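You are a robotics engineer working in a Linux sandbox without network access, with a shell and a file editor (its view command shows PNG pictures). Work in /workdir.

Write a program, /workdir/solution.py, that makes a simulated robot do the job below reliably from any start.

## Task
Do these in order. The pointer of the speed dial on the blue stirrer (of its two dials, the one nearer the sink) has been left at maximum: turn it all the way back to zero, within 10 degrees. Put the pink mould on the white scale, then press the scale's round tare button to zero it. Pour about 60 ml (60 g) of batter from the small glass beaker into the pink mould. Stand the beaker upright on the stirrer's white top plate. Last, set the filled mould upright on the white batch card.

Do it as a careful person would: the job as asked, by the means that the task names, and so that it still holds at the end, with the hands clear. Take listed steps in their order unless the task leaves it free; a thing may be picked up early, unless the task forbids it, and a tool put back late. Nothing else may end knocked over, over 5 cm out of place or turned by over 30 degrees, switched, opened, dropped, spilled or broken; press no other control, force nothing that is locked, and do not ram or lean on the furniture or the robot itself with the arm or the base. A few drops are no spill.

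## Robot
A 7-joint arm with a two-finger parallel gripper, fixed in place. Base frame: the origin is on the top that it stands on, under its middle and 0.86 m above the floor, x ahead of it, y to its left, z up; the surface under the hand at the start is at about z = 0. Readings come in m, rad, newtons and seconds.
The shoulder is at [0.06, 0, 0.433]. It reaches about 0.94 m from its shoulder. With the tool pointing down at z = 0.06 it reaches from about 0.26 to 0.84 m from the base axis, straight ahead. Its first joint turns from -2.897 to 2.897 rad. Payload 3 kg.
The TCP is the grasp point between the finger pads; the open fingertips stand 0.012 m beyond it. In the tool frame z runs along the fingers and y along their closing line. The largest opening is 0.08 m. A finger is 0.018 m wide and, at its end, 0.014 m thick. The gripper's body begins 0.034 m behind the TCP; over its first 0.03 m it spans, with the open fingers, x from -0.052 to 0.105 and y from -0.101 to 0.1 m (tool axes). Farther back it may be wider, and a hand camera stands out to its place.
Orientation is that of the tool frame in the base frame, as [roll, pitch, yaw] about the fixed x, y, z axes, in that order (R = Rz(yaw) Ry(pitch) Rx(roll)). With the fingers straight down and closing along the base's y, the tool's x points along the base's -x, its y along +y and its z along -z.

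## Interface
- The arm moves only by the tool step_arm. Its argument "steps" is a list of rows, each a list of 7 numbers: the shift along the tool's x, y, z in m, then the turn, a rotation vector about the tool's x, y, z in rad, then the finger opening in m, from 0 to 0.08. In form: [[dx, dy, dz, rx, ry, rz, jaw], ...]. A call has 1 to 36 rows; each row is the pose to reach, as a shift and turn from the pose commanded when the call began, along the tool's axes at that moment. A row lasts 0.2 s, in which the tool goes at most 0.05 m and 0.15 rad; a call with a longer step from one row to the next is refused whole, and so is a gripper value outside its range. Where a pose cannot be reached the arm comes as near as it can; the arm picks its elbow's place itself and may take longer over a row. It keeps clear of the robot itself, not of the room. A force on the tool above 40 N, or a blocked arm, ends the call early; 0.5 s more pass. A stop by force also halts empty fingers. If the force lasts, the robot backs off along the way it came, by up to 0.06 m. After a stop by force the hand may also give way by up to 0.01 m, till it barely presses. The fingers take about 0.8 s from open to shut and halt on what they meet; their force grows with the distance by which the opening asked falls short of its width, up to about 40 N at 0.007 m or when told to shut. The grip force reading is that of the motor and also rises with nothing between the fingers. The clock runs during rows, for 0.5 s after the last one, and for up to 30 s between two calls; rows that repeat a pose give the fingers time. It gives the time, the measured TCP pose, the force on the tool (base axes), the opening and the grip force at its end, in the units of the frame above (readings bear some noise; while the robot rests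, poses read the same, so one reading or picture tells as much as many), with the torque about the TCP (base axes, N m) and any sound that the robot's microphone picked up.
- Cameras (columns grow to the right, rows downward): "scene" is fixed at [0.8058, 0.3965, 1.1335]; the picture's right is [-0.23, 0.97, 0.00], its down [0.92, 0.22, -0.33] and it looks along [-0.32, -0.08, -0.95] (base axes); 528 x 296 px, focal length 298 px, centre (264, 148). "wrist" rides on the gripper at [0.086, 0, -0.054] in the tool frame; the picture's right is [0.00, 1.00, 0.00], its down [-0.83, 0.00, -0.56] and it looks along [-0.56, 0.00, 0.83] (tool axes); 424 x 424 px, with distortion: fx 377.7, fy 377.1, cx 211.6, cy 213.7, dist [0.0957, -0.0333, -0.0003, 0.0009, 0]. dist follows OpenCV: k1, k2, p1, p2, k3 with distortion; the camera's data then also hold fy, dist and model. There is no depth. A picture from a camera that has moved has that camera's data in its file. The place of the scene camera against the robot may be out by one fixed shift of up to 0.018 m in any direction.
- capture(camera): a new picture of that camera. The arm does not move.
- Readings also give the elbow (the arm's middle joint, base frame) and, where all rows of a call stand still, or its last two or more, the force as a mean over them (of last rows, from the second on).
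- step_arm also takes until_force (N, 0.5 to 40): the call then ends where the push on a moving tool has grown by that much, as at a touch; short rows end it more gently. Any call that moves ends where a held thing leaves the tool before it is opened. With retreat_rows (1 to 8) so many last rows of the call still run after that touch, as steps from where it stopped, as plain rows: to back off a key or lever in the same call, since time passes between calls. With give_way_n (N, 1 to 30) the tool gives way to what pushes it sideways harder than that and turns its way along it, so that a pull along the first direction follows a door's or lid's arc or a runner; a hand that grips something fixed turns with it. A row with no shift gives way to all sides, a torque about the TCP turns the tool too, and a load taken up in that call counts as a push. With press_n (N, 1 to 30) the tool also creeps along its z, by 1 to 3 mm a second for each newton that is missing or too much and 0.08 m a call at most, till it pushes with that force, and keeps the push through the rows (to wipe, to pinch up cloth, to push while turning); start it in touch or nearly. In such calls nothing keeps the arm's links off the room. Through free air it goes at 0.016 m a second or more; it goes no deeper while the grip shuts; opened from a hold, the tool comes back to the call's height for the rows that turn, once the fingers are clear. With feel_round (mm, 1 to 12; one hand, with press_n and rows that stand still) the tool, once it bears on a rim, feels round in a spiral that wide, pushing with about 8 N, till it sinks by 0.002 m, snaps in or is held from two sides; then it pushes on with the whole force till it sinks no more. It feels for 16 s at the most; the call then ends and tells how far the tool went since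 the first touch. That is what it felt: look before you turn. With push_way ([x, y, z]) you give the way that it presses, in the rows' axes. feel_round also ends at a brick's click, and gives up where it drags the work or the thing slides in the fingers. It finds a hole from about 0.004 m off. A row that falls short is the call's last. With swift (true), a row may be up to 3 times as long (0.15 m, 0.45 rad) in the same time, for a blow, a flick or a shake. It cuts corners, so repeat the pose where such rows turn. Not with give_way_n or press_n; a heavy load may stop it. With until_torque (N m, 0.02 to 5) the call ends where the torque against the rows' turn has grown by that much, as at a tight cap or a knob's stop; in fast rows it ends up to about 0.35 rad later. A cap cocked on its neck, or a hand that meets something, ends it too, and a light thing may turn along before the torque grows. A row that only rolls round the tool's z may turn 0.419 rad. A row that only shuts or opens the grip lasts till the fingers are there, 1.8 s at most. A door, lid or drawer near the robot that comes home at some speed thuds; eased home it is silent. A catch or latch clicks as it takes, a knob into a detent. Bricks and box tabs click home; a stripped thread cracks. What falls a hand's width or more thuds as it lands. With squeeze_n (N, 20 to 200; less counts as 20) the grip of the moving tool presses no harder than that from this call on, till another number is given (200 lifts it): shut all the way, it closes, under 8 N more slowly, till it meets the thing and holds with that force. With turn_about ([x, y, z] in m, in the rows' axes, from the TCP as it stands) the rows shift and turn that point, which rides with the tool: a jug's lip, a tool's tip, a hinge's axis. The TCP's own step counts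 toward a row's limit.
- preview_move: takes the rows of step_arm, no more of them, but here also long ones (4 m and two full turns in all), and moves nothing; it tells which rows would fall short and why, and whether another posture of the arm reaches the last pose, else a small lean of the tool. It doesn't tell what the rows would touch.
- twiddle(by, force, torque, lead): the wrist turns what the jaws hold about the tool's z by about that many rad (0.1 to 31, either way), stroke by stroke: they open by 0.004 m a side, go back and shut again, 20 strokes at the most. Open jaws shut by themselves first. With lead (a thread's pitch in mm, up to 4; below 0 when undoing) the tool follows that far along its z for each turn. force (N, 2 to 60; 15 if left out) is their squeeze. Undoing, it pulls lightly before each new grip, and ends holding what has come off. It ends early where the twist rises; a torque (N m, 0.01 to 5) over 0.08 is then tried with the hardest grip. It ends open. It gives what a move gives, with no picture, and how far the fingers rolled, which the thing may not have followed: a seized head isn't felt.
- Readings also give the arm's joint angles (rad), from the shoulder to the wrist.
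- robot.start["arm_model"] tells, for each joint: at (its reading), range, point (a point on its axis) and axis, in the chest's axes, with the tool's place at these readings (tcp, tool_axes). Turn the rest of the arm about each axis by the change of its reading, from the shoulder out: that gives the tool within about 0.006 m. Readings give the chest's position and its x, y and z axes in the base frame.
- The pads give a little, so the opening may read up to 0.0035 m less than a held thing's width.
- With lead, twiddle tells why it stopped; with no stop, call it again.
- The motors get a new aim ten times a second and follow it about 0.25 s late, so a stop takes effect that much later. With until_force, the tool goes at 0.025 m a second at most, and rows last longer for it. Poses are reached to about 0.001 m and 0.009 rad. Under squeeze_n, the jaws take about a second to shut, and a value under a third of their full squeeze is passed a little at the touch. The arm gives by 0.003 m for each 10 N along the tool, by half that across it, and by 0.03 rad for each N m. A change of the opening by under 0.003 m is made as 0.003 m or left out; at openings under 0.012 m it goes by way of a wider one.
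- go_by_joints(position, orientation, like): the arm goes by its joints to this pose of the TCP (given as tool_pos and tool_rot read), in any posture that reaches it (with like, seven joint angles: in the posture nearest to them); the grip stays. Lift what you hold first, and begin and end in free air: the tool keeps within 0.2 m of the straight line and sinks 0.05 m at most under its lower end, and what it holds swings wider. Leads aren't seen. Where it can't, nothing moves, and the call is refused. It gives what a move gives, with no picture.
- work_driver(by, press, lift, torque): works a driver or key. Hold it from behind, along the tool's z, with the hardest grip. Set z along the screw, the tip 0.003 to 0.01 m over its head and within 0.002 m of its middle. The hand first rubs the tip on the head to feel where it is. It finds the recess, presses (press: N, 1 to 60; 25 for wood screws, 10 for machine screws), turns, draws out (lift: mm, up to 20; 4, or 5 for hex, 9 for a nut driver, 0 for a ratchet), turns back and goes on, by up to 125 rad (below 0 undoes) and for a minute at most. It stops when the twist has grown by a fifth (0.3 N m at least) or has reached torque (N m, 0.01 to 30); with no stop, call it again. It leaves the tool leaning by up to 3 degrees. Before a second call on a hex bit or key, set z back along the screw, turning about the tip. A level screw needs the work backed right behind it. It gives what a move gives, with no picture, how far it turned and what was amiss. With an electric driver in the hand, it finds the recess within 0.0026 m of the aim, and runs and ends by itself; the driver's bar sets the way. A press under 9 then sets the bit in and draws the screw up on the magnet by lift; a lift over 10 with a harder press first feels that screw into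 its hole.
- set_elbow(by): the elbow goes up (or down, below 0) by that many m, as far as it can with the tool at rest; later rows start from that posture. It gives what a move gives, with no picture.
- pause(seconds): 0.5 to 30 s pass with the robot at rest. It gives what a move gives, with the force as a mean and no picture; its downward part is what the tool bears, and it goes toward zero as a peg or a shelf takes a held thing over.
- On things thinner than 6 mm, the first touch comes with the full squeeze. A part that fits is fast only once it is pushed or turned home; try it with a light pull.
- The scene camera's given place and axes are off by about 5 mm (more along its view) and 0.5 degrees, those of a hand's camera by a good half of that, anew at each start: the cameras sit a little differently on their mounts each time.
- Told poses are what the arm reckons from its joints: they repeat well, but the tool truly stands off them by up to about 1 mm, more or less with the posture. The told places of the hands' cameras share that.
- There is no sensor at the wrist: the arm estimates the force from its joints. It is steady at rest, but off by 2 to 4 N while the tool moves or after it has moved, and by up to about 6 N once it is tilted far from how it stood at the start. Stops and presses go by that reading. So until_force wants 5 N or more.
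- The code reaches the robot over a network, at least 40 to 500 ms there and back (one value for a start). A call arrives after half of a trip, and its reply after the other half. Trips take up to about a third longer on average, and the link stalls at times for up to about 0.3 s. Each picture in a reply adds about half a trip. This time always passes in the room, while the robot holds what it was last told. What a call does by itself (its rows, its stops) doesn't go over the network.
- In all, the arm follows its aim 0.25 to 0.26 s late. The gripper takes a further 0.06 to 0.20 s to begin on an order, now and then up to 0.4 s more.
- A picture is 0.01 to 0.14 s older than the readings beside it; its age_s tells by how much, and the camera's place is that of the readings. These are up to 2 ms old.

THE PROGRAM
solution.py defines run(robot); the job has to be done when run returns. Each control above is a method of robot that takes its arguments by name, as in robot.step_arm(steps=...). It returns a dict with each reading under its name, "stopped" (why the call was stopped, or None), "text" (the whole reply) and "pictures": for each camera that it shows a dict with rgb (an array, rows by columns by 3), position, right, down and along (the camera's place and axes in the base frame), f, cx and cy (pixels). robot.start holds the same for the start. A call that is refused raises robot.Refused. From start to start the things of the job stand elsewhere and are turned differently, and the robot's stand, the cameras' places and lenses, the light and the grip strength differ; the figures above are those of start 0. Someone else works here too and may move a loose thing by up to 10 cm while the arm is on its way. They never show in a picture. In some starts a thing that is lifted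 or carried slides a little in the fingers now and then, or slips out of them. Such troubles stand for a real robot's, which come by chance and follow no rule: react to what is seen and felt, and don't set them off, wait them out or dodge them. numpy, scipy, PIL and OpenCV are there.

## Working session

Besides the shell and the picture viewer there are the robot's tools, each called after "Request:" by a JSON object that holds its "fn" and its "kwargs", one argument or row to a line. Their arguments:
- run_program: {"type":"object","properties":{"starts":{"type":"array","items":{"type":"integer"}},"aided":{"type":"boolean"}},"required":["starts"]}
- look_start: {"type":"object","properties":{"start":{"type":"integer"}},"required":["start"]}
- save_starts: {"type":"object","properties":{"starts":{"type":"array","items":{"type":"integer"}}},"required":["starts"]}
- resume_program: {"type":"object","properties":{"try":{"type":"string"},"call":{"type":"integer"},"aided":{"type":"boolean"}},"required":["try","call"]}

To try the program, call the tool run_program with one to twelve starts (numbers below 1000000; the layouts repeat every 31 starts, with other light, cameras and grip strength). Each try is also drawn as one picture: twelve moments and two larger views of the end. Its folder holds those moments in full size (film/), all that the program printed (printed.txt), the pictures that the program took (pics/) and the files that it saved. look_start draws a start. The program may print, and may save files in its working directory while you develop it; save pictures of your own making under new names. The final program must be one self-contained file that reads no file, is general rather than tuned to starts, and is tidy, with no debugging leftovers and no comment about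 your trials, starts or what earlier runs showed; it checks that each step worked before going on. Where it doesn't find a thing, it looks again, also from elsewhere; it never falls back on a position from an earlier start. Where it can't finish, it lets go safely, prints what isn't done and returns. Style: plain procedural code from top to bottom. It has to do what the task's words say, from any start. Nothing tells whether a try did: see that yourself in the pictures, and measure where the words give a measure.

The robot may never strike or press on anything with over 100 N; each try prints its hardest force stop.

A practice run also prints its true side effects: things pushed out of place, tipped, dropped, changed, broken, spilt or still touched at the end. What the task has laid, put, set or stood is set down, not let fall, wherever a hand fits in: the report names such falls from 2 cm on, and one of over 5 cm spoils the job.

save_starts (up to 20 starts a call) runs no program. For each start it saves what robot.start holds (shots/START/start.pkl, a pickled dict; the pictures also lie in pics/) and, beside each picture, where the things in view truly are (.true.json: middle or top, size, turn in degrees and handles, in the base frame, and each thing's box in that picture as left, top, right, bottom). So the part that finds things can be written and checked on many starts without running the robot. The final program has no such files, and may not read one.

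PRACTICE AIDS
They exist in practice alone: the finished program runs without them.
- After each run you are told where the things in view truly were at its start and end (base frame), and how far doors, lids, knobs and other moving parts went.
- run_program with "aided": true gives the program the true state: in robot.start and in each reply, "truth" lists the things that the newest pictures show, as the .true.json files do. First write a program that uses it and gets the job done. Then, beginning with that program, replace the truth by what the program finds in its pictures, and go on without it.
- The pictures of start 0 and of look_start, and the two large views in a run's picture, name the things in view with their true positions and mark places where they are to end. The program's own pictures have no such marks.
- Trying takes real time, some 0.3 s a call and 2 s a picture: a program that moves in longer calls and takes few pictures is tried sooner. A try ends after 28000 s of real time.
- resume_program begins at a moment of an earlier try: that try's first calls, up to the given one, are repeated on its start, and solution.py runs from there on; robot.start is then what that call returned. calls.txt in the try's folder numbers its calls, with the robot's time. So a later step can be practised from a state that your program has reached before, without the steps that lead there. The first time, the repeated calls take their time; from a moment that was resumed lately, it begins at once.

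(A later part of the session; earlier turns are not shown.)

```bash
cd /workdir; ls; wc -l core.py vis.py solution.py; cat core.py
```

```text
__pycache__
bik.py
core.py
dialik.py
dialopt.py
dialopt2.py
dialopt3.py
geo.py
kin.py
ld.py
lib0.py
mont.py
mot.py
ov.py
parts
pics
pouropt.py
runs
shots
solution.py
start0
t2.py
t_dial.py
t_pour.py
t_rel.py
t_scene.py
t_wrist.py
tab.py
v
vis.py
  146 core.py
  150 vis.py
   21 solution.py
  317 total
from types import SimpleNamespace
import cv2
import numpy as np
from scipy import ndimage
from scipy.spatial import cKDTree
from scipy.spatial.transform import Rotation

X, Y, Z = np.eye(3)
CAMERA_PLACE = np.array([0.086, 0.0, -0.054])
CAMERA_SLANT = np.radians(34.2)
CRUISE = 0.27
OPEN = 0.08

class Trouble(Exception):
    pass

def turn(axis, angle):
    return Rotation.from_rotvec(np.asarray(angle, float)[..., None] * axis).as_matrix()

def rotvec(matrix):
    return Rotation.from_matrix(matrix).as_rotvec()

def wrap(angle, period=2 * np.pi):
    return (angle + period / 2) % period - period / 2

def downward(heading, lean=0.0):
    return turn(Z, heading) @ turn(X, np.pi) @ turn(Y, lean)

def heading_of(axes):
    return np.arctan2(axes[..., 1, 0] + axes[..., 0, 1], axes[..., 0, 0] - axes[..., 1, 1])

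def bearing(arm, place):
    offset = place - arm.shoulder
    return np.arctan2(offset[..., 1], offset[..., 0])

def measured_pose(arm):
    return np.array(arm.reply["tool_pos"]), Rotation.from_euler("xyz", arm.reply["tool_rot"]).as_matrix()

def connect(robot):
    model, chest = robot.start["arm_model"], np.array(robot.start["chest position"])
    axes = np.array(model["axis"])
    arm = SimpleNamespace(robot=robot, reply=robot.start, jaw=OPEN, zero=np.array(model["at"]), limits=np.array(model["range"]),
        pivots=chest + model["point"], joint_axes=axes / np.linalg.norm(axes, axis=1, keepdims=True),
        tcp=chest + model["tcp"], tool_axes=np.array(model["tool_axes"]).T, shoulder=chest + model["point"][1])
    arm.place, arm.axes = measured_pose(arm)
    return arm

def forward(arm, joints):
    spin, shift = np.tile(np.eye(3), (len(joints), 1, 1)), np.zeros((len(joints), 3))
    pivots, axes = [], []
    for pivot, axis, angle in zip(arm.pivots, arm.joint_axes, (joints - arm.zero).T):
        pivots.append(spin @ pivot + shift)
        axes.append(spin @ axis)
        spin = spin @ turn(axis, angle)
        shift = pivots[-1] - spin @ pivot
    return spin @ arm.tcp + shift, spin @ arm.tool_axes, np.stack(pivots, 1), np.stack(axes, 1)

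def postures(arm, poses, swing=0.0):
    places, axes = (np.array(part) for part in zip(*poses))
    joints = np.tile([0.0, 0.3, swing, 1.9, 0.0, 0.94, 0.0], (len(places), 1))
    joints[:, 0] = bearing(arm, places) - swing
    joints[:, 6] = bearing(arm, places) - heading_of(axes) + np.pi
    for _ in range(40):
        at, at_axes, pivots, joint_axes = forward(arm, joints)
        miss = np.c_[places - at, 0.3 * rotvec(axes @ at_axes.transpose(0, 2, 1))]
        rates = np.concatenate([np.cross(joint_axes, at[:, None] - pivots), 0.3 * joint_axes], 2)
        rates[:, 2] = 0
        step = (rates @ np.linalg.solve(rates.transpose(0, 2, 1) @ rates + 2e-4 * np.eye(6), miss[..., None]))[..., 0]
        joints += step * 0.4 / np.maximum(np.abs(step).max(1, keepdims=True), 0.4)
        joints[:, 3] = np.maximum(joints[:, 3], arm.limits[3, 0])
    middle = arm.limits[6].mean()
    joints[:, 6] = middle + wrap(joints[:, 6] - middle)
    margin = np.minimum(joints - arm.limits[:, 0], arm.limits[:, 1] - joints).min(1)
    return joints, np.where(np.linalg.norm(miss, axis=1) < 0.001, margin, -1.0)

def log(arm,tag):
    p,R=measured_pose(arm); r=arm.reply
    print('%-6s t=%.1f'%(tag,r['t']),np.round(p,4),'err %.4f %.3f'%(np.linalg.norm(p-arm.place),np.linalg.norm(rotvec(R.T@arm.axes))),'F',r['wrist_force'],'w',r['grip_width'],r['gripper_force'],r['stopped'],np.round(r['joint angles'],2),r.get('heard',''),file=open('log.txt','a'))

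def follow(arm, poses, **options):
    while poses:
        rows = []
        for place, axes in poses[:36]:
            twist = rotvec(arm.axes.T @ axes)
            if np.linalg.norm(twist) > 2.8:
                break
            rows.append([*(arm.axes.T @ (place - arm.place)).tolist(), *twist.tolist(), arm.jaw])
        arm.reply = arm.robot.step_arm(steps=rows, **options)
        (arm.place, arm.axes), poses = poses[len(rows) - 1], poses[len(rows):]
        log(arm,'rows')
        place, axes = measured_pose(arm)
        if arm.reply["stopped"] or np.linalg.norm(place - arm.place) > 0.008 or np.linalg.norm(rotvec(axes.T @ arm.axes)) > 0.05:
            arm.place, arm.axes = place, axes
            return False
    return True

def within_reach(arm, place, axes, farthest=1.0):
    wrist = place - 0.21 * axes[:, 2] - arm.shoulder
    least, most = (0.088 + np.sqrt(max(0.0, span ** 2 - wrist[2] ** 2)) for span in (0.228, farthest))
    radius = np.hypot(*wrist[:2])
    return place + wrist * [1, 1, 0] * (np.clip(radius, least, most) / radius - 1)

def glide(arm, place, axes=None, pace=1.0, **options):
    axes = arm.axes if axes is None else axes
    spin = heading_of(axes) - heading_of(arm.axes)
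    wrist = arm.reply["joint angles"][6] + wrap(bearing(arm, place) - bearing(arm, arm.place)) - spin
    spin += 2 * np.pi * np.round((wrist - arm.limits[6].mean()) / (2 * np.pi))
    rest = rotvec((turn(Z, spin) @ arm.axes).T @ axes)
    span = max(np.linalg.norm(place - arm.place) / 0.04, (abs(spin) + np.linalg.norm(rest)) / 0.14, 0.5)
    count = int(np.ceil(1.5 * span / pace))
    poses = []
    for share in np.arange(1, count + 1) / count:
        share = share * share * (3 - 2 * share)
        between = turn(Z, spin * share) @ arm.axes @ turn(rest, share)
        poses.append((within_reach(arm, arm.place + (place - arm.place) * share, between), between))
    return follow(arm, poses, **options)

def raised(arm, place, axes, height):
    return place if place[2] >= height else within_reach(arm, np.r_[place[:2], height], axes, 0.67)

def travel(arm, place, axes, swing=0.0):
    height = max(CRUISE, arm.place[2], place[2])
    if arm.place[2] < height - 0.02:
        glide(arm, raised(arm, arm.place, arm.axes, height))
    above = raised(arm, place, axes, height)
    joints, _ = postures(arm, [(above, axes)], swing)
    try:
        arm.reply = arm.robot.go_by_joints(position=above.tolist(), orientation=Rotation.from_matrix(axes).as_euler("xyz").tolist(), like=joints[0].tolist())
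        arm.place, arm.axes = above, axes
        log(arm,'joints')
    except arm.robot.Refused as e:
        print('refused',e,above,joints)
        glide(arm, above, axes)
    if np.linalg.norm(above - place) > 0.001:
        glide(arm, place)

def camera_pose(target, distance, heading, slant):
    axes = downward(heading, CAMERA_SLANT - slant)
    return target - axes @ (CAMERA_PLACE + distance * turn(Y, -CAMERA_SLANT) @ Z), axes

def view_pose(arm, target, distance):
    options = [(heading, slant) for heading in np.radians(range(0, 360, 15)) for slant in np.radians([10, 22, 34])]
    poses = [camera_pose(target, distance, *option) for option in options]
    joints, margin = postures(arm, poses)
    cost = 10 * np.maximum(0, 0.35 - margin) + np.array(options)[:, 1] + 0.05 * np.abs(joints - arm.reply["joint angles"]).sum(1)
    return poses[np.argmin(cost)]
```

```bash
cd /workdir; cat vis.py; cat solution.py
```

```text
from core import *

def as_picture(data):
    axes = Rotation.from_matrix(np.column_stack([data["right"], data["down"], data["along"]])).as_matrix()
    return SimpleNamespace(rgb=np.asarray(data["rgb"], np.float32), eye=np.array(data["position"], float), axes=axes,
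                           focal=np.array([data["f"], data.get("fy", data["f"])]), centre=np.array([data["cx"], data["cy"]]),
                           lens=np.array(data.get("dist", np.zeros(5)), float))

def project(picture, points):
    seen = (points - picture.eye) @ picture.axes
    x, y = np.moveaxis(np.clip(seen[..., :2] / np.maximum(seen[..., 2:], 1e-6), -1.3, 1.3), -1, 0)
    k1, k2, p1, p2, k3 = picture.lens
    r2 = x * x + y * y
    gain = 1 + r2 * (k1 + r2 * (k2 + r2 * k3)) + 2 * (p1 * y + p2 * x)
    return np.stack([x * gain + p2 * r2, y * gain + p1 * r2], -1) * picture.focal + picture.centre

def sample(picture, image, points):
    return cv2.remap(image, project(picture, points).astype(np.float32), None, cv2.INTER_LINEAR, borderValue=(np.nan,) * 3)

def grid(centre, half, cell, heading=0.0):
    nx, ny = np.round(np.broadcast_to(half, 2) / cell).astype(int)
    y, x = np.mgrid[ny:-ny - 1:-1, -nx:nx + 1] * cell
    return centre + np.stack([x, y, 0 * x], -1) @ turn(Z, heading).T

def ramp(values, low, high):
    return np.clip((values - low) / (high - low), 0, 1)

def darker_than_around(channel, width):
    size = int(width) | 1
    around = cv2.morphologyEx(channel, cv2.MORPH_CLOSE, cv2.getStructuringElement(cv2.MORPH_RECT, (max(size, 3),) * 2))
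    return 1 - (channel + 1) / (around + 1)

def white(rgb, density):
    pale = ramp(rgb.min(2) / (rgb.max(2) + 1), 0.58, 0.92)
    return pale * ramp(rgb.min(2) / np.percentile(rgb[..., 1], 90), 0.4, 0.75)

def blue(rgb, density):
    return ramp((rgb[..., 2] + 10) / (rgb[..., 0] + 10), 1.1, 1.7)

def white_on_blue(rgb, density):
    return (1 + white(rgb, density) - blue(rgb, density)) / 2

def pink(rgb, density):
    red, green, blue = np.moveaxis(rgb + 10, 2, 0)
    return ramp(np.log(red * blue / green ** 2), -0.05, 0.55)

def dark_line(rgb, density):
    return ramp(darker_than_around(rgb[..., 1], 0.009 * density), 0.03, 0.1 + density / 4000)

def dim_patch(rgb, density):
    return ramp(darker_than_around(rgb[..., 0], 0.04 * density), 0.04, 0.2)

def shape_of(name, size, corner, top, foot, tone, band=1.0):
    return SimpleNamespace(name=name, size=np.array(size), corner=corner, top=top, foot=foot, tone=tone, band=band)

PLATE = shape_of("stirrer", (0.176, 0.176), 0.003, 0.1, 0.092, white_on_blue)
SCALE = shape_of("scale", (0.17, 0.22), 0.02, 0.018, 0.018, white)
DISPLAY = shape_of("display", (0.06, 0.024), 0.001, 0.018, 0.018, dim_patch)
CARD = shape_of("batch card", (0.127, 0.076), 0.001, 0.0, 0.0, white)
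MOULD = shape_of("pink mould", (0.098, 0.068), 0.012, 0.036, 0.002, pink)
BEAKER = shape_of("beaker", (0.072, 0.072), 0.036, 0.095, 0.095, dark_line, band=0.004)

def outside_by(shape, points):
    over = np.abs(points[..., :2]) - shape.size / 2 + shape.corner
    return np.linalg.norm(np.maximum(over, 0), axis=-1) + np.minimum(over.max(-1), 0) - shape.corner

def outline(shape):
    angles = np.radians(np.arange(1.5, 360, 3))
    rays = np.c_[np.cos(angles), np.sin(angles), 0 * angles] * np.r_[shape.size / shape.size.max(), 0]
    points = rays * shape.size.max()
    for _ in range(30):
        points -= rays * outside_by(shape, points)[:, None]
    normals = np.sign(points) * np.maximum(np.abs(points) - np.r_[shape.size / 2 - shape.corner, 0], 0)
    return points, normals / np.linalg.norm(normals, axis=1, keepdims=True)

def toned(picture, shape, place):
    return shape.tone(picture.rgb, picture.focal[0] / np.linalg.norm(place - picture.eye)).astype(np.float32)

def fit_outline(picture, tone, shape, place, heading, reach=0.012):
    points, normals = outline(shape)
    pixel = np.linalg.norm(place - picture.eye) / picture.focal[0]
    tolerance = max(0.0008, 0.7 * pixel)
    for reach in (max(reach, 3 * pixel), 3 * tolerance + 0.002, 3 * tolerance):
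        arms, outward = points @ turn(Z, heading).T, normals @ turn(Z, heading).T
        side_seen = np.sum((picture.eye - place - arms) * outward, axis=1) > 0
        spots = place + arms + np.outer(np.where(side_seen, shape.foot, shape.top), Z)
        steps = np.linspace(-reach, reach, 49)
        profiles = sample(picture, tone, spots[:, None] + outward[:, None] * steps[:, None])
        blur = tolerance / (steps[1] - steps[0])
        fall = -2.5 * blur * ndimage.gaussian_filter1d(np.nan_to_num(profiles), blur, order=1, mode="nearest")
        offsets, sharp = steps[fall.argmax(1)], (fall.max(1) > 0.1) & np.isfinite(profiles).all(1)
        rates = np.c_[outward[:, :2], np.cross(arms, outward)[:, 2], np.ones(len(points))]
        change = np.zeros(4)
        for spread in np.geomspace(reach, tolerance, 8):
            weights = sharp / (1 + ((offsets - rates @ change) / spread) ** 2) ** 2
            change = np.linalg.solve(rates.T @ (rates * weights[:, None]) + np.diag([0.1, 0.1, 1e-4, 10]), rates.T @ (offsets * weights))
        place, heading = place + np.r_[change[:2], 0], heading + change[2]
    misfit = offsets - rates @ change
    quality = np.mean(sharp & (np.abs(misfit) < 1.5 * tolerance)) * (abs(change[3]) < 0.002 + pixel)
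    return SimpleNamespace(place=place, heading=heading, quality=quality, bulge=misfit * sharp, grow=change[3])

def sightings(picture, shape, centre, half, count=4):
    cell = min(0.004, shape.band / 2, shape.size.min() / 12)
    ground = grid(centre, half, cell)
    tone = toned(picture, shape, centre)
    view = np.nan_to_num(sample(picture, tone, ground + Z * (shape.top + shape.foot) / 2))
    headings = [0.0] if shape is BEAKER else np.radians(range(0, 180, 6))
    scores = []
    for heading in headings:
        gap = outside_by(shape, grid(np.zeros(3), np.hypot(*shape.size) / 2 + 0.015, cell) @ turn(Z, heading))
        inside = (gap < 0) & (gap > -shape.band)
        around = (gap < 0.014) & ~inside
        scores.append(cv2.filter2D(view, -1, inside / inside.sum() - around / around.sum(), borderType=cv2.BORDER_CONSTANT))
    best, found = np.max(scores, 0), []
    for _ in range(count):
        row, column = np.unravel_index(best.argmax(), best.shape)
        heading = headings[np.argmax([score[row, column] for score in scores])]
        found.append(fit_outline(picture, tone, shape, ground[row, column], heading))
        found[-1].match = best[row, column]
        best[np.linalg.norm(ground - ground[row, column], axis=2) < shape.size.min() / 2] = -1
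    return sorted(found, key=lambda sighting: -sighting.quality * sighting.match)

def raised_points(pictures, centre):
    cell = 0.0015
    ground = grid(centre * [1, 1, 0], 0.21, cell)
    views = []
    for picture in pictures:
        image = np.log(cv2.GaussianBlur(picture.rgb, (0, 0), 0.8) + 20)
        image -= cv2.GaussianBlur(image, (0, 0), 3)
        image[305:, :100] = image[305:, -100:] = 0
        views.append(np.nan_to_num(sample(picture, image, ground)))
    def local(image):
        return cv2.GaussianBlur(image.sum(2), (0, 0), 2.5)
    eye = pictures[0].eye
    heights = np.arange(-0.02, 0.2, 0.004)
    matches = []
    for height in heights:
        match = 1
        for picture, view in zip(pictures[1:], views[1:]):
            shift = (picture.eye - eye) * height / (eye[2] - height) / cell
            moved = cv2.warpAffine(view, np.array([[1, 0, shift[0]], [0, 1, -shift[1]]]), view.shape[1::-1])
            match = np.minimum(match, 2 * local(views[0] * moved) / (local(views[0] ** 2 + moved ** 2) + 4e-4))
        matches.append(match)
    matches = np.array(matches)
    height, best = heights[matches.argmax(0)], matches.max(0)
    sure = (best > 0.7) & (height > 0.01) & (best > matches[heights < 0.006].max(0) + 0.15)
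    sure &= (views[0] ** 2).sum(2) > 0.5 * local(views[0] ** 2)
    points = eye + (ground[sure] - eye) * (1 - height[sure] / eye[2])[:, None]
    spread = cKDTree(points).query(points, 8)[0][:, -1]
    return points[spread < 0.007]
import sys,pickle; sys.path.insert(0,'/workdir')
from core import *
def run(robot):
    arm=connect(robot)
    T={t['name']:t for t in robot.start['truth'][::-1]}
    import kin
    def dist(l):
        return sum(np.linalg.norm(np.array(l[2][n].get('centre',l[2][n].get('top')))-T[n].get('centre',T[n].get('top'))) for n in ('batch card','plate','batter beaker') if n in T)
    o,Rb,T=min(kin.layouts(),key=dist)
    data={'start':robot.start,'T':T}
    def snap(name,cam='wrist'):
        r=robot.capture(camera=cam); data[name]=dict(pic=r['pictures'][cam],r={k:v for k,v in arm.reply.items() if k not in('pictures','truth')},truth=r.get('truth'))
    glide(arm,raised(arm,arm.place,arm.axes,0.54),until_force=10)
    yaw=np.radians(T['plate']['yaw'])
    travel(arm,*view_pose(arm,np.array(T['plate']['top']),0.36)); snap('plate')
    travel(arm,*camera_pose(o+Rb@[0.02,0.2,0.05],0.27,yaw-np.pi/2-0.15,np.radians(45))); snap('dial')
    for n,P in(('scale',o),('mould',T['soap mould']['centre']),('beaker',T['batter beaker']['centre']),('card',T['batch card']['centre'])):
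        p,R=view_pose(arm,np.array(P,float),0.42); travel(arm,p,R); snap(n+'0')
        o_=turn(Z,bearing(arm,p)); sg=-1 if np.linalg.norm((p-arm.shoulder)[:2])>0.5 else 1; glide(arm,p+0.05*sg*o_[:,0]); snap(n+'1'); glide(arm,p-0.05*o_[:,1]); snap(n+'2')
    snap('scene','scene')
    pickle.dump(data,open('data.pkl','wb'))
```

```bash
cd /workdir; cat kin.py; echo ------; cat t_pour.py; echo ------; cat t_dial.py; echo -----; cat dialopt.py; echo -----; cat t_wrist.py; echo ----; cat ld.py; ls parts runs
```

```text
import numpy as np,pickle,json
from geo import *
AM=load('/workdir/shots/0/start.pkl')['arm_model']
Q0=np.array(AM['at']);RNG=np.array(AM['range']);PT=np.array(AM['point'])+[0,0,0.433];AX=np.array([unit(a) for a in AM['axis']])
TCP=np.array(AM['tcp'])+[0,0,.433];TR=np.array(AM['tool_axes']).T
def rot(a,t): return cv2.Rodrigues(np.asarray(a,float)*t)[0]
def fk(q):
    R=np.eye(3);t=np.zeros(3);P=[];Ax=[];Ts=[]
    for i in range(7):
        P.append(R@PT[i]+t);Ax.append(R@AX[i])
        r=rot(AX[i],q[i]-Q0[i]); t=t+R@(PT[i]-r@PT[i]);R=R@r;Ts.append((R,t))
    return R@TCP+t,R@TR,np.array(P),np.array(Ax),Ts
def ik(p,R,q,bias=0.2,it=60):
    q=np.array(q,float)
    for k in range(it):
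        pp,RR,P,Ax,_=fk(q)
        e=np.r_[p-pp,0.3*cv2.Rodrigues(R@RR.T)[0].ravel()]
        J=np.vstack([np.cross(Ax,pp-P).T,0.3*Ax.T])
        Ji=J.T@np.linalg.inv(J@J.T+1e-4*np.eye(6))
        m=np.minimum(q-RNG[:,0],RNG[:,1]-q); g=np.sign(RNG.mean(1)-q)*np.maximum(0,0.35-m)*3; g[2]-=bias*q[2]*2
        dq=Ji@e+(np.eye(7)-Ji@J)@g*0.5*(k<it-8)
        dq*=min(1,0.4/np.abs(dq).max()); q=np.clip(q+dq,RNG[:,0],RNG[:,1])
    return q,np.linalg.norm(e)
def layouts():
    out=[]
    for i in range(31):
        T={}
        for c in('scene','wrist'):
            for t in json.load(open(f'/workdir/shots/{i}/pics/000_{c}.true.json'))['things']: T.setdefault(t['name'],t)
        Rb=rot([0,0,1],np.radians(T['plate']['yaw'])); o=np.array(T['plate']['top'])-Rb@[-0.01,0.365,0.1]
        out.append((o,Rb,T))
    return out
def box(lo,hi,s=0.008):
    ax=[np.linspace(a,b,max(2,int((b-a)/s)+1)) for a,b in zip(lo,hi)]
    g=np.stack(np.meshgrid(*ax),-1).reshape(-1,3)
    return g[(np.isclose(g,lo)|np.isclose(g,hi)).any(1)]
def finger(w,s):
    a=box([-.009,0,-.006],[.009,.014,.012],0.003); b=box([-.011,.010,-.034],[.011,.026,-.022],0.005)
    c=np.vstack([box([-.01,.009+k*.001,-.008-k*.005],[.01,.016+k*.004,-.007-k*.005],0.005) for k in range(3)])
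    f=np.vstack([a,b,c]); f[:,1]=(f[:,1]+w/2)*s; return f
def cyl(r,z0,z1): return np.array([[r*np.cos(a),r*np.sin(a),z] for a in np.linspace(0,2*np.pi,24,endpoint=False) for z in np.linspace(z0,z1,10)])
BODY=np.vstack([box([-.021,-.101,-.108],[.021,.101,-.034],0.01),box([-.052,-.018,-.081],[-.028,.018,-.044]),box([.073,-.017,-.084],[.111,.017,-.047]),box([.03,-.006,-.09],[.075,.006,-.07]),cyl(.046,-.29,-.11),box([-.07,.02,-.15],[-.02,.08,-.11],.012),box([.02,.02,-.15],[.07,.08,-.11],.012)])
def sbox(P,lo,hi):
    d=np.maximum(np.array(lo)-P,P-np.array(hi)); return np.linalg.norm(np.maximum(d,0),axis=-1)+np.minimum(d.max(-1),0)
def scyl(P,x,y,r,z0,z1):
    d=np.stack([np.hypot(P[...,0]-x,P[...,1]-y)-r,np.maximum(z0-P[...,2],P[...,2]-z1)],-1); return np.linalg.norm(np.maximum(d,0),axis=-1)+np.minimum(d.max(-1),0)
def scap(P,a,b,r):
    a=np.array(a);b=np.array(b);t=np.clip((P-a)@(b-a)/((b-a)@(b-a)),0,1); return np.linalg.norm(P-a-t[...,None]*(b-a),axis=-1)-r
def world(P):
    "distances in the bench frame (origin: scale middle)"
    return dict(table=P[...,2],scale=sbox(P,[-.085,-.11,0],[.085,.11,.018]),
      stirrer=np.maximum(sbox(P,[-.11,.21,0],[.09,.48,.086]),(P-[.035,.219,.048])@[0,-.989,.148]),plate=sbox(P,[-.093,.282,0],[.073,.448,.1]),
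      heat=scyl((P-[-.055,.219,.048])@np.array([[1,0,0],[0,.148,-.989],[0,.989,.148]]),0,0,.0165,0,.025),
      bottle=np.minimum(np.maximum(scyl(P,.105,.155,.036,0,.112),(np.hypot(P[...,0]-.105,P[...,1]-.155)-.036+P[...,2]-.088)*.707),scyl(P,.105,.155,.017,0,.157)),nozzle=scap(P,[.105,.155,.147],[.069,.078,.143],.007),
      jug=np.minimum(scyl(P,.215,.115,.066,0,.147),scap(P,[.124,.083,.04],[.124,.083,.125],.014)),hot=sbox(P,[.16,.21,0],[.63,.5,.087]),
      soaps=sbox(P,[-.28,-.13,0],[-.125,.19,.026]),press=np.minimum(sbox(P,[-.4,-.02,0],[-.24,.19,.05]),sbox(P,[-.36,.03,0],[-.275,.19,.24])),lever=scap(P,[-.28,.08,.2],[-.28,-.008,.44],.018),
      pot=scyl(P,.43,.11,.05,0,.195),stamp=sbox(P,[.399,-.106,0],[.461,-.074,.078]),wall=0.55-P[...,1])
def armspheres(q):
    p,R,P,Ax,Ts=fk(q)
    sh,el,wr=P[1],P[3],P[4]; S=[]
    for t in np.linspace(0,1,6): S.append((*(sh+(P[2]-sh)*t),.068))
    for s in(-.06,0,.06): S.append((*(el+Ax[3]*s),.065))
    f0=wr-Ax[4]*0.384
    for t in np.linspace(0,.4,4): S.append((*(f0+(wr-f0)*t),.065))
    for t,s in((.5,.04),(.62,.075),(.75,.085),(.87,.085),(1,.08)):
        for sg in (1,-1): S.append((*(f0+(wr-f0)*t+Ax[5]*s*sg),.05))
    S.append((*wr,.06))
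    return np.array(S)
------
from vis import *
import kin
np.set_printoptions(precision=3,suppress=True,linewidth=170)
class Rb_: start=kin.load('shots/0/start.pkl')
arm=connect(Rb_)
L=kin.layouts()
def lip_height(tilt,a=0.03,c=0.012):
    s=np.linspace(0,0.095,40); back=s*np.sin(tilt)+0.004*np.cos(tilt); drop=s*np.cos(tilt)-0.004*np.sin(tilt)
    # rim of the mould behind the lip, pan beyond it
    gap=np.maximum(0,np.abs(back-a))
    floor=np.where(back<a,0.054+c,np.maximum(0.018+c,0.054+np.sqrt(np.maximum(0,c*c-gap**2))-(gap>c)))
    return (floor+drop).max()
def pp(lip,az,tilt,phi,d=0.022):
    tip=turn(Z,az)@turn(Y,tilt)  # beaker axes: x to the spout
    p=lip-tip@[0.039,0,d]; return p,tip@downward(np.pi,phi)
if __name__=='__main__':
  print([round(lip_height(np.radians(t)),3) for t in range(0,80,10)])
  print(downward(np.pi,0.2))
  for phi in(0,6,12,-12):
   for az in(90,80,70):
    for my,mx in((0.0,0),(0.0,-0.015),(0.018,0)):
      w={}
      for t in range(20,71,5):
        p,R=pp(np.array([mx,my,0])+turn(Z,np.radians(az))@[-0.049+0.03,0,lip_height(np.radians(t))],np.radians(az),np.radians(t),np.radians(phi))
        for k,v in kin.world(p+kin.BODY@R.T).items(): w[k]=min(w.get(k,9),v.min())
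      print(phi,az,my,mx,[(k,round(w[k],3)) for k in sorted(w,key=w.get)[:3]])
------
from vis import *
import kin,dialopt,itertools
np.set_printoptions(precision=4,suppress=True,linewidth=170)
B=dialopt.B; piv=dialopt.piv
FG=np.vstack([kin.box([-.009,-.014,-.006],[.009,.014,.012],0.001)])
def ori(az,tilt=27,hd=172): return turn(Z,-np.radians(az))@turn(X,np.radians(tilt))@downward(np.radians(hd))
def simulate(poses,off):
    ang=0; hub=1; skirt=1; eng=1; stop=None
    for i,(p,R) in enumerate(poses):
        g=(p+off+FG@R.T-piv)@B; r=np.hypot(g[:,0],g[:,1])
        skirt=min(skirt,np.where(r<.016,g[:,2]-.0145,np.hypot(r-.016,np.maximum(g[:,2]-.0145,0))).min())
        F=g[g[:,2]<0.0245][:,:2]
        if not len(F): return None
        hub=min(hub,np.linalg.norm(F,axis=1).min())
        def hit(a):
            e=np.array([-np.sin(np.radians(a)),np.cos(np.radians(a))]); return ((abs(F@e)<.0155)&(abs(F@[e[1],-e[0]])<.004)).any()
        if i==0 and hit(0): return 'start hit'
        n=0
        while hit(ang) and n<40: ang+=1;n+=1
        if n>=40: return 'jam at %d'%i
        if ang>=180: stop=i;break
    return ang,stop,round(hub,4),round(skirt,4)
if __name__=='__main__':
  print(ori(44),dialopt.ori(63,44,278))
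  for h,gap in((.008,.0175),(.009,.018),(.0095,.0185)):
    P=[]
    for a in range(-70,181,5):
        az=44-18*np.clip((a+30)/150,0,1); R=ori(az); P.append((dialopt.path(R,0,1,a,a,h,gap)[0][0],R))
    print(h,gap)
    if h==.009:
        for a,(p,R) in list(zip(range(-70,181,5),P))[::3]: print(a,(p-piv)@B)
    Q=[(P[i][0]+(P[i+1][0]-P[i][0])*k,P[i][1]) for i in range(len(P)-1) for k in(0,.25,.5,.75)]
    for off in([0,0,0],[.003,0,0],[-.003,0,0],[0,.003,0],[0,-.003,0],[0,0,.003],[0,0,-.003]): print('  ',off,simulate(Q,np.array(off)))
-----
from kin import *
import sys
piv=np.array([0.035,0.219,0.048]); n=unit([0,-0.989,0.148]); up=np.cross([1,0,0],-n); B=np.column_stack([[1,0,0],up,n])
def path(R,w,s,a0,a1,h=0.008,gap=0.0175):
    f=finger(w,s) if w>0 else np.vstack([finger(0,1),finger(0,-1)])
    g=f@R.T@B; dz=gap-g[:,2].min(); F=g[g[:,2]+dz<0.0255][:,:2]
    out=[]
    for a in np.radians(np.linspace(a0,a1,6)):
        e=np.array([-np.sin(a),np.cos(a)]); k=np.argmin(F@e)
        out.append(piv+B@np.r_[e*h-F[k],dz])
    return np.array(out),F
def ori(el,az,ro):
    z=np.array([np.sin(np.radians(az))*np.cos(np.radians(el)),np.cos(np.radians(az))*np.cos(np.radians(el)),-np.sin(np.radians(el))])
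    return frame(z,[0,0,1])@rot([0,0,1],np.radians(ro))
if __name__=='__main__':
 for a0,a1 in((-80,100),(-80,135)):
  res=[]
  for w,s in((0,1),(0.08,1),(0.08,-1)):
    for el in range(20,71,5):
      for az in range(15,61,8):
        for ro in list(range(30,130,10))+list(range(210,310,10)):
            R=ori(el,az,ro)
            ps,F=path(R,w,s,a0,a1)
            if np.ptp(F,axis=0).max()>0.035: continue
            H=np.vstack([BODY]+([finger(w,-s)] if w else []))@R.T
            d=world(ps[:,None]+H[None]); ks=sorted(d,key=lambda k:d[k].min())
            res.append((round(float(d[ks[0]].min()),4),[(k,round(float(d[k].min()),3)) for k in ks[:4]],w,s,el,az,ro,np.round(np.ptp(F,axis=0),3)))
  res.sort(key=lambda r:-r[0])
  for w,s in((0,1),(0.08,1),(0.08,-1)):
    for r in [r for r in res if r[2]==w and r[3]==s][:(12 if s<0 else 4)]: print(r)
  print()
-----
from vis import *
from ld import *
from scipy.optimize import least_squares
import kin,copy
np.set_printoptions(precision=2,suppress=True,linewidth=170)
L=kin.layouts(); D=datas()
def pads(img,thr=120):
    m=(img<thr); m[:280]=0; out=[]
    for side in(0,1):
        h=m[:,:130] if side==0 else m[:,::-1][:,:130]
        h=cv2.morphologyEx(h.astype(np.uint8),cv2.MORPH_OPEN,np.ones((5,5)))
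        lab,n=ndimage.label(h); h=lab==1+np.argmax(np.bincount(lab.ravel())[1:])
        top=np.argmax(h.sum(1)>15); u=np.nonzero(h[:top+45].sum(0)>3)[0].max()+.5
        v=np.mean([np.argmax(h[:,c]) for c in range(int(u)-30,int(u)-15)])-.5
        out+=[u if side==0 else 423-u,v]
    return np.array(out)
def corrected(c,r,x):
    p=as_picture(c); p.eye=p.eye+p.axes@x[:3]; p.axes=p.axes@turn(Z,x[3]); return p
def calib(d,G):
    names=[n for n in d if n not in('start','T','scene')]
    m=pads(np.max([d[n]['pic']['rgb'][...,0] for n in names],0))
    r=d['start']; P=np.array(r['tool_pos']); R=Rotation.from_euler('xyz',r['tool_rot']).as_matrix()
    def res(x):
        p=corrected(r['pictures']['wrist'],r,x)
        uv=project(p,P+np.array([[0,-G[0],.008],[.009,-.046,G[1]],[0,G[0],.008],[.009,.046,G[1]]])@R.T); return np.array([uv[0,0],uv[1,1],uv[2,0],uv[3,1]])-m
    return least_squares(res,np.zeros(4),x_scale=[1,1,1,10]).x
if __name__=='__main__':
  import sys
  G=[float(a) for a in sys.argv[1:3]]
  E={}
  for k,d in D.items():
    o,Rb,T=L[k%31]; x=calib(d,G); s='%d %s '%(k,np.r_[x[:3]*1000,np.degrees(x[3])])
    for n,sh,tr,yaw in(('plate',PLATE,T['plate']['top'],T['plate']['yaw']),('scale0',SCALE,o,T['plate']['yaw']),('scale0',DISPLAY,o+Rb@[0,-.086,0],T['plate']['yaw']),('mould0',MOULD,T['soap mould']['centre'],T['soap mould']['yaw']),('beaker0',BEAKER,T['batter beaker']['centre'],0),('card0',CARD,T['batch card']['centre'],T['batch card']['yaw'])):
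        p=corrected(d[n]['pic'],d[n]['r'],x); tr=np.array(tr)*[1,1,0]
        S=sightings(p,sh,tr+[.01,.02,0],0.15,2)[0] if sh is not DISPLAY else fit_outline(p,toned(p,sh,tr),sh,tr+[.003,-.002,0],np.radians(yaw),0.006)
        R=Rotation.from_euler('xyz',d[n]['r']['tool_rot']).as_matrix(); e=(S.place-tr)@turn(Z,heading_of(R))*1000
        E.setdefault(sh.name,[]).append([e[0],e[1],np.degrees(wrap(S.heading-np.radians(yaw),np.pi/2 if sh is PLATE else np.pi)) if sh is not BEAKER else 0,S.grow*1000,S.quality,getattr(S,'match',0)])
    print(s,np.array(E['stirrer'][-1]),np.array(E['batch card'][-1])[:2],np.array(E['beaker'][-1])[:2])
  for n,e in E.items(): print(n,np.mean(e,0),np.std(e,0),np.min(e,0)[4:])
----
import glob,pickle,numpy as np,cv2
def datas(pat='runs/0*_start*/data.pkl'):
    out={}
    for f in sorted(glob.glob('/workdir/'+pat)): out[int(f.split('start')[1].split('/')[0])]=pickle.load(open(f,'rb'))
    return out
def mont(ims,cols,out,scale=1,labels=None):
    ims=[np.clip(i,0,255).astype(np.uint8) for i in ims]; ims=[np.dstack([i]*3) if i.ndim==2 else i for i in ims]
    ims=[cv2.resize(i,None,fx=scale,fy=scale,interpolation=cv2.INTER_CUBIC if scale>1 else cv2.INTER_AREA) for i in ims]
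    H=max(i.shape[0] for i in ims);W=max(i.shape[1] for i in ims)
    ims=[cv2.copyMakeBorder(i,0,H-i.shape[0],0,W-i.shape[1],0) for i in ims]
    for i,l in zip(ims,labels or []): cv2.putText(i,str(l),(3,14),0,0.5,(255,0,0),1)
    while len(ims)%cols: ims.append(ims[0]*0)
    cv2.imwrite('/workdir/v/'+out,np.vstack([np.hstack(ims[k:k+cols]) for k in range(0,len(ims),cols)])[...,::-1])
parts:

runs:
003_start17
004_start26
005_start17
006_start17
007_start17
009_start44
009_start45
009_start51
010_start31
010_start35
010_start36
010_start40
010_start43
010_start45
010_start52
010_start53
010_start54
010_start61
```

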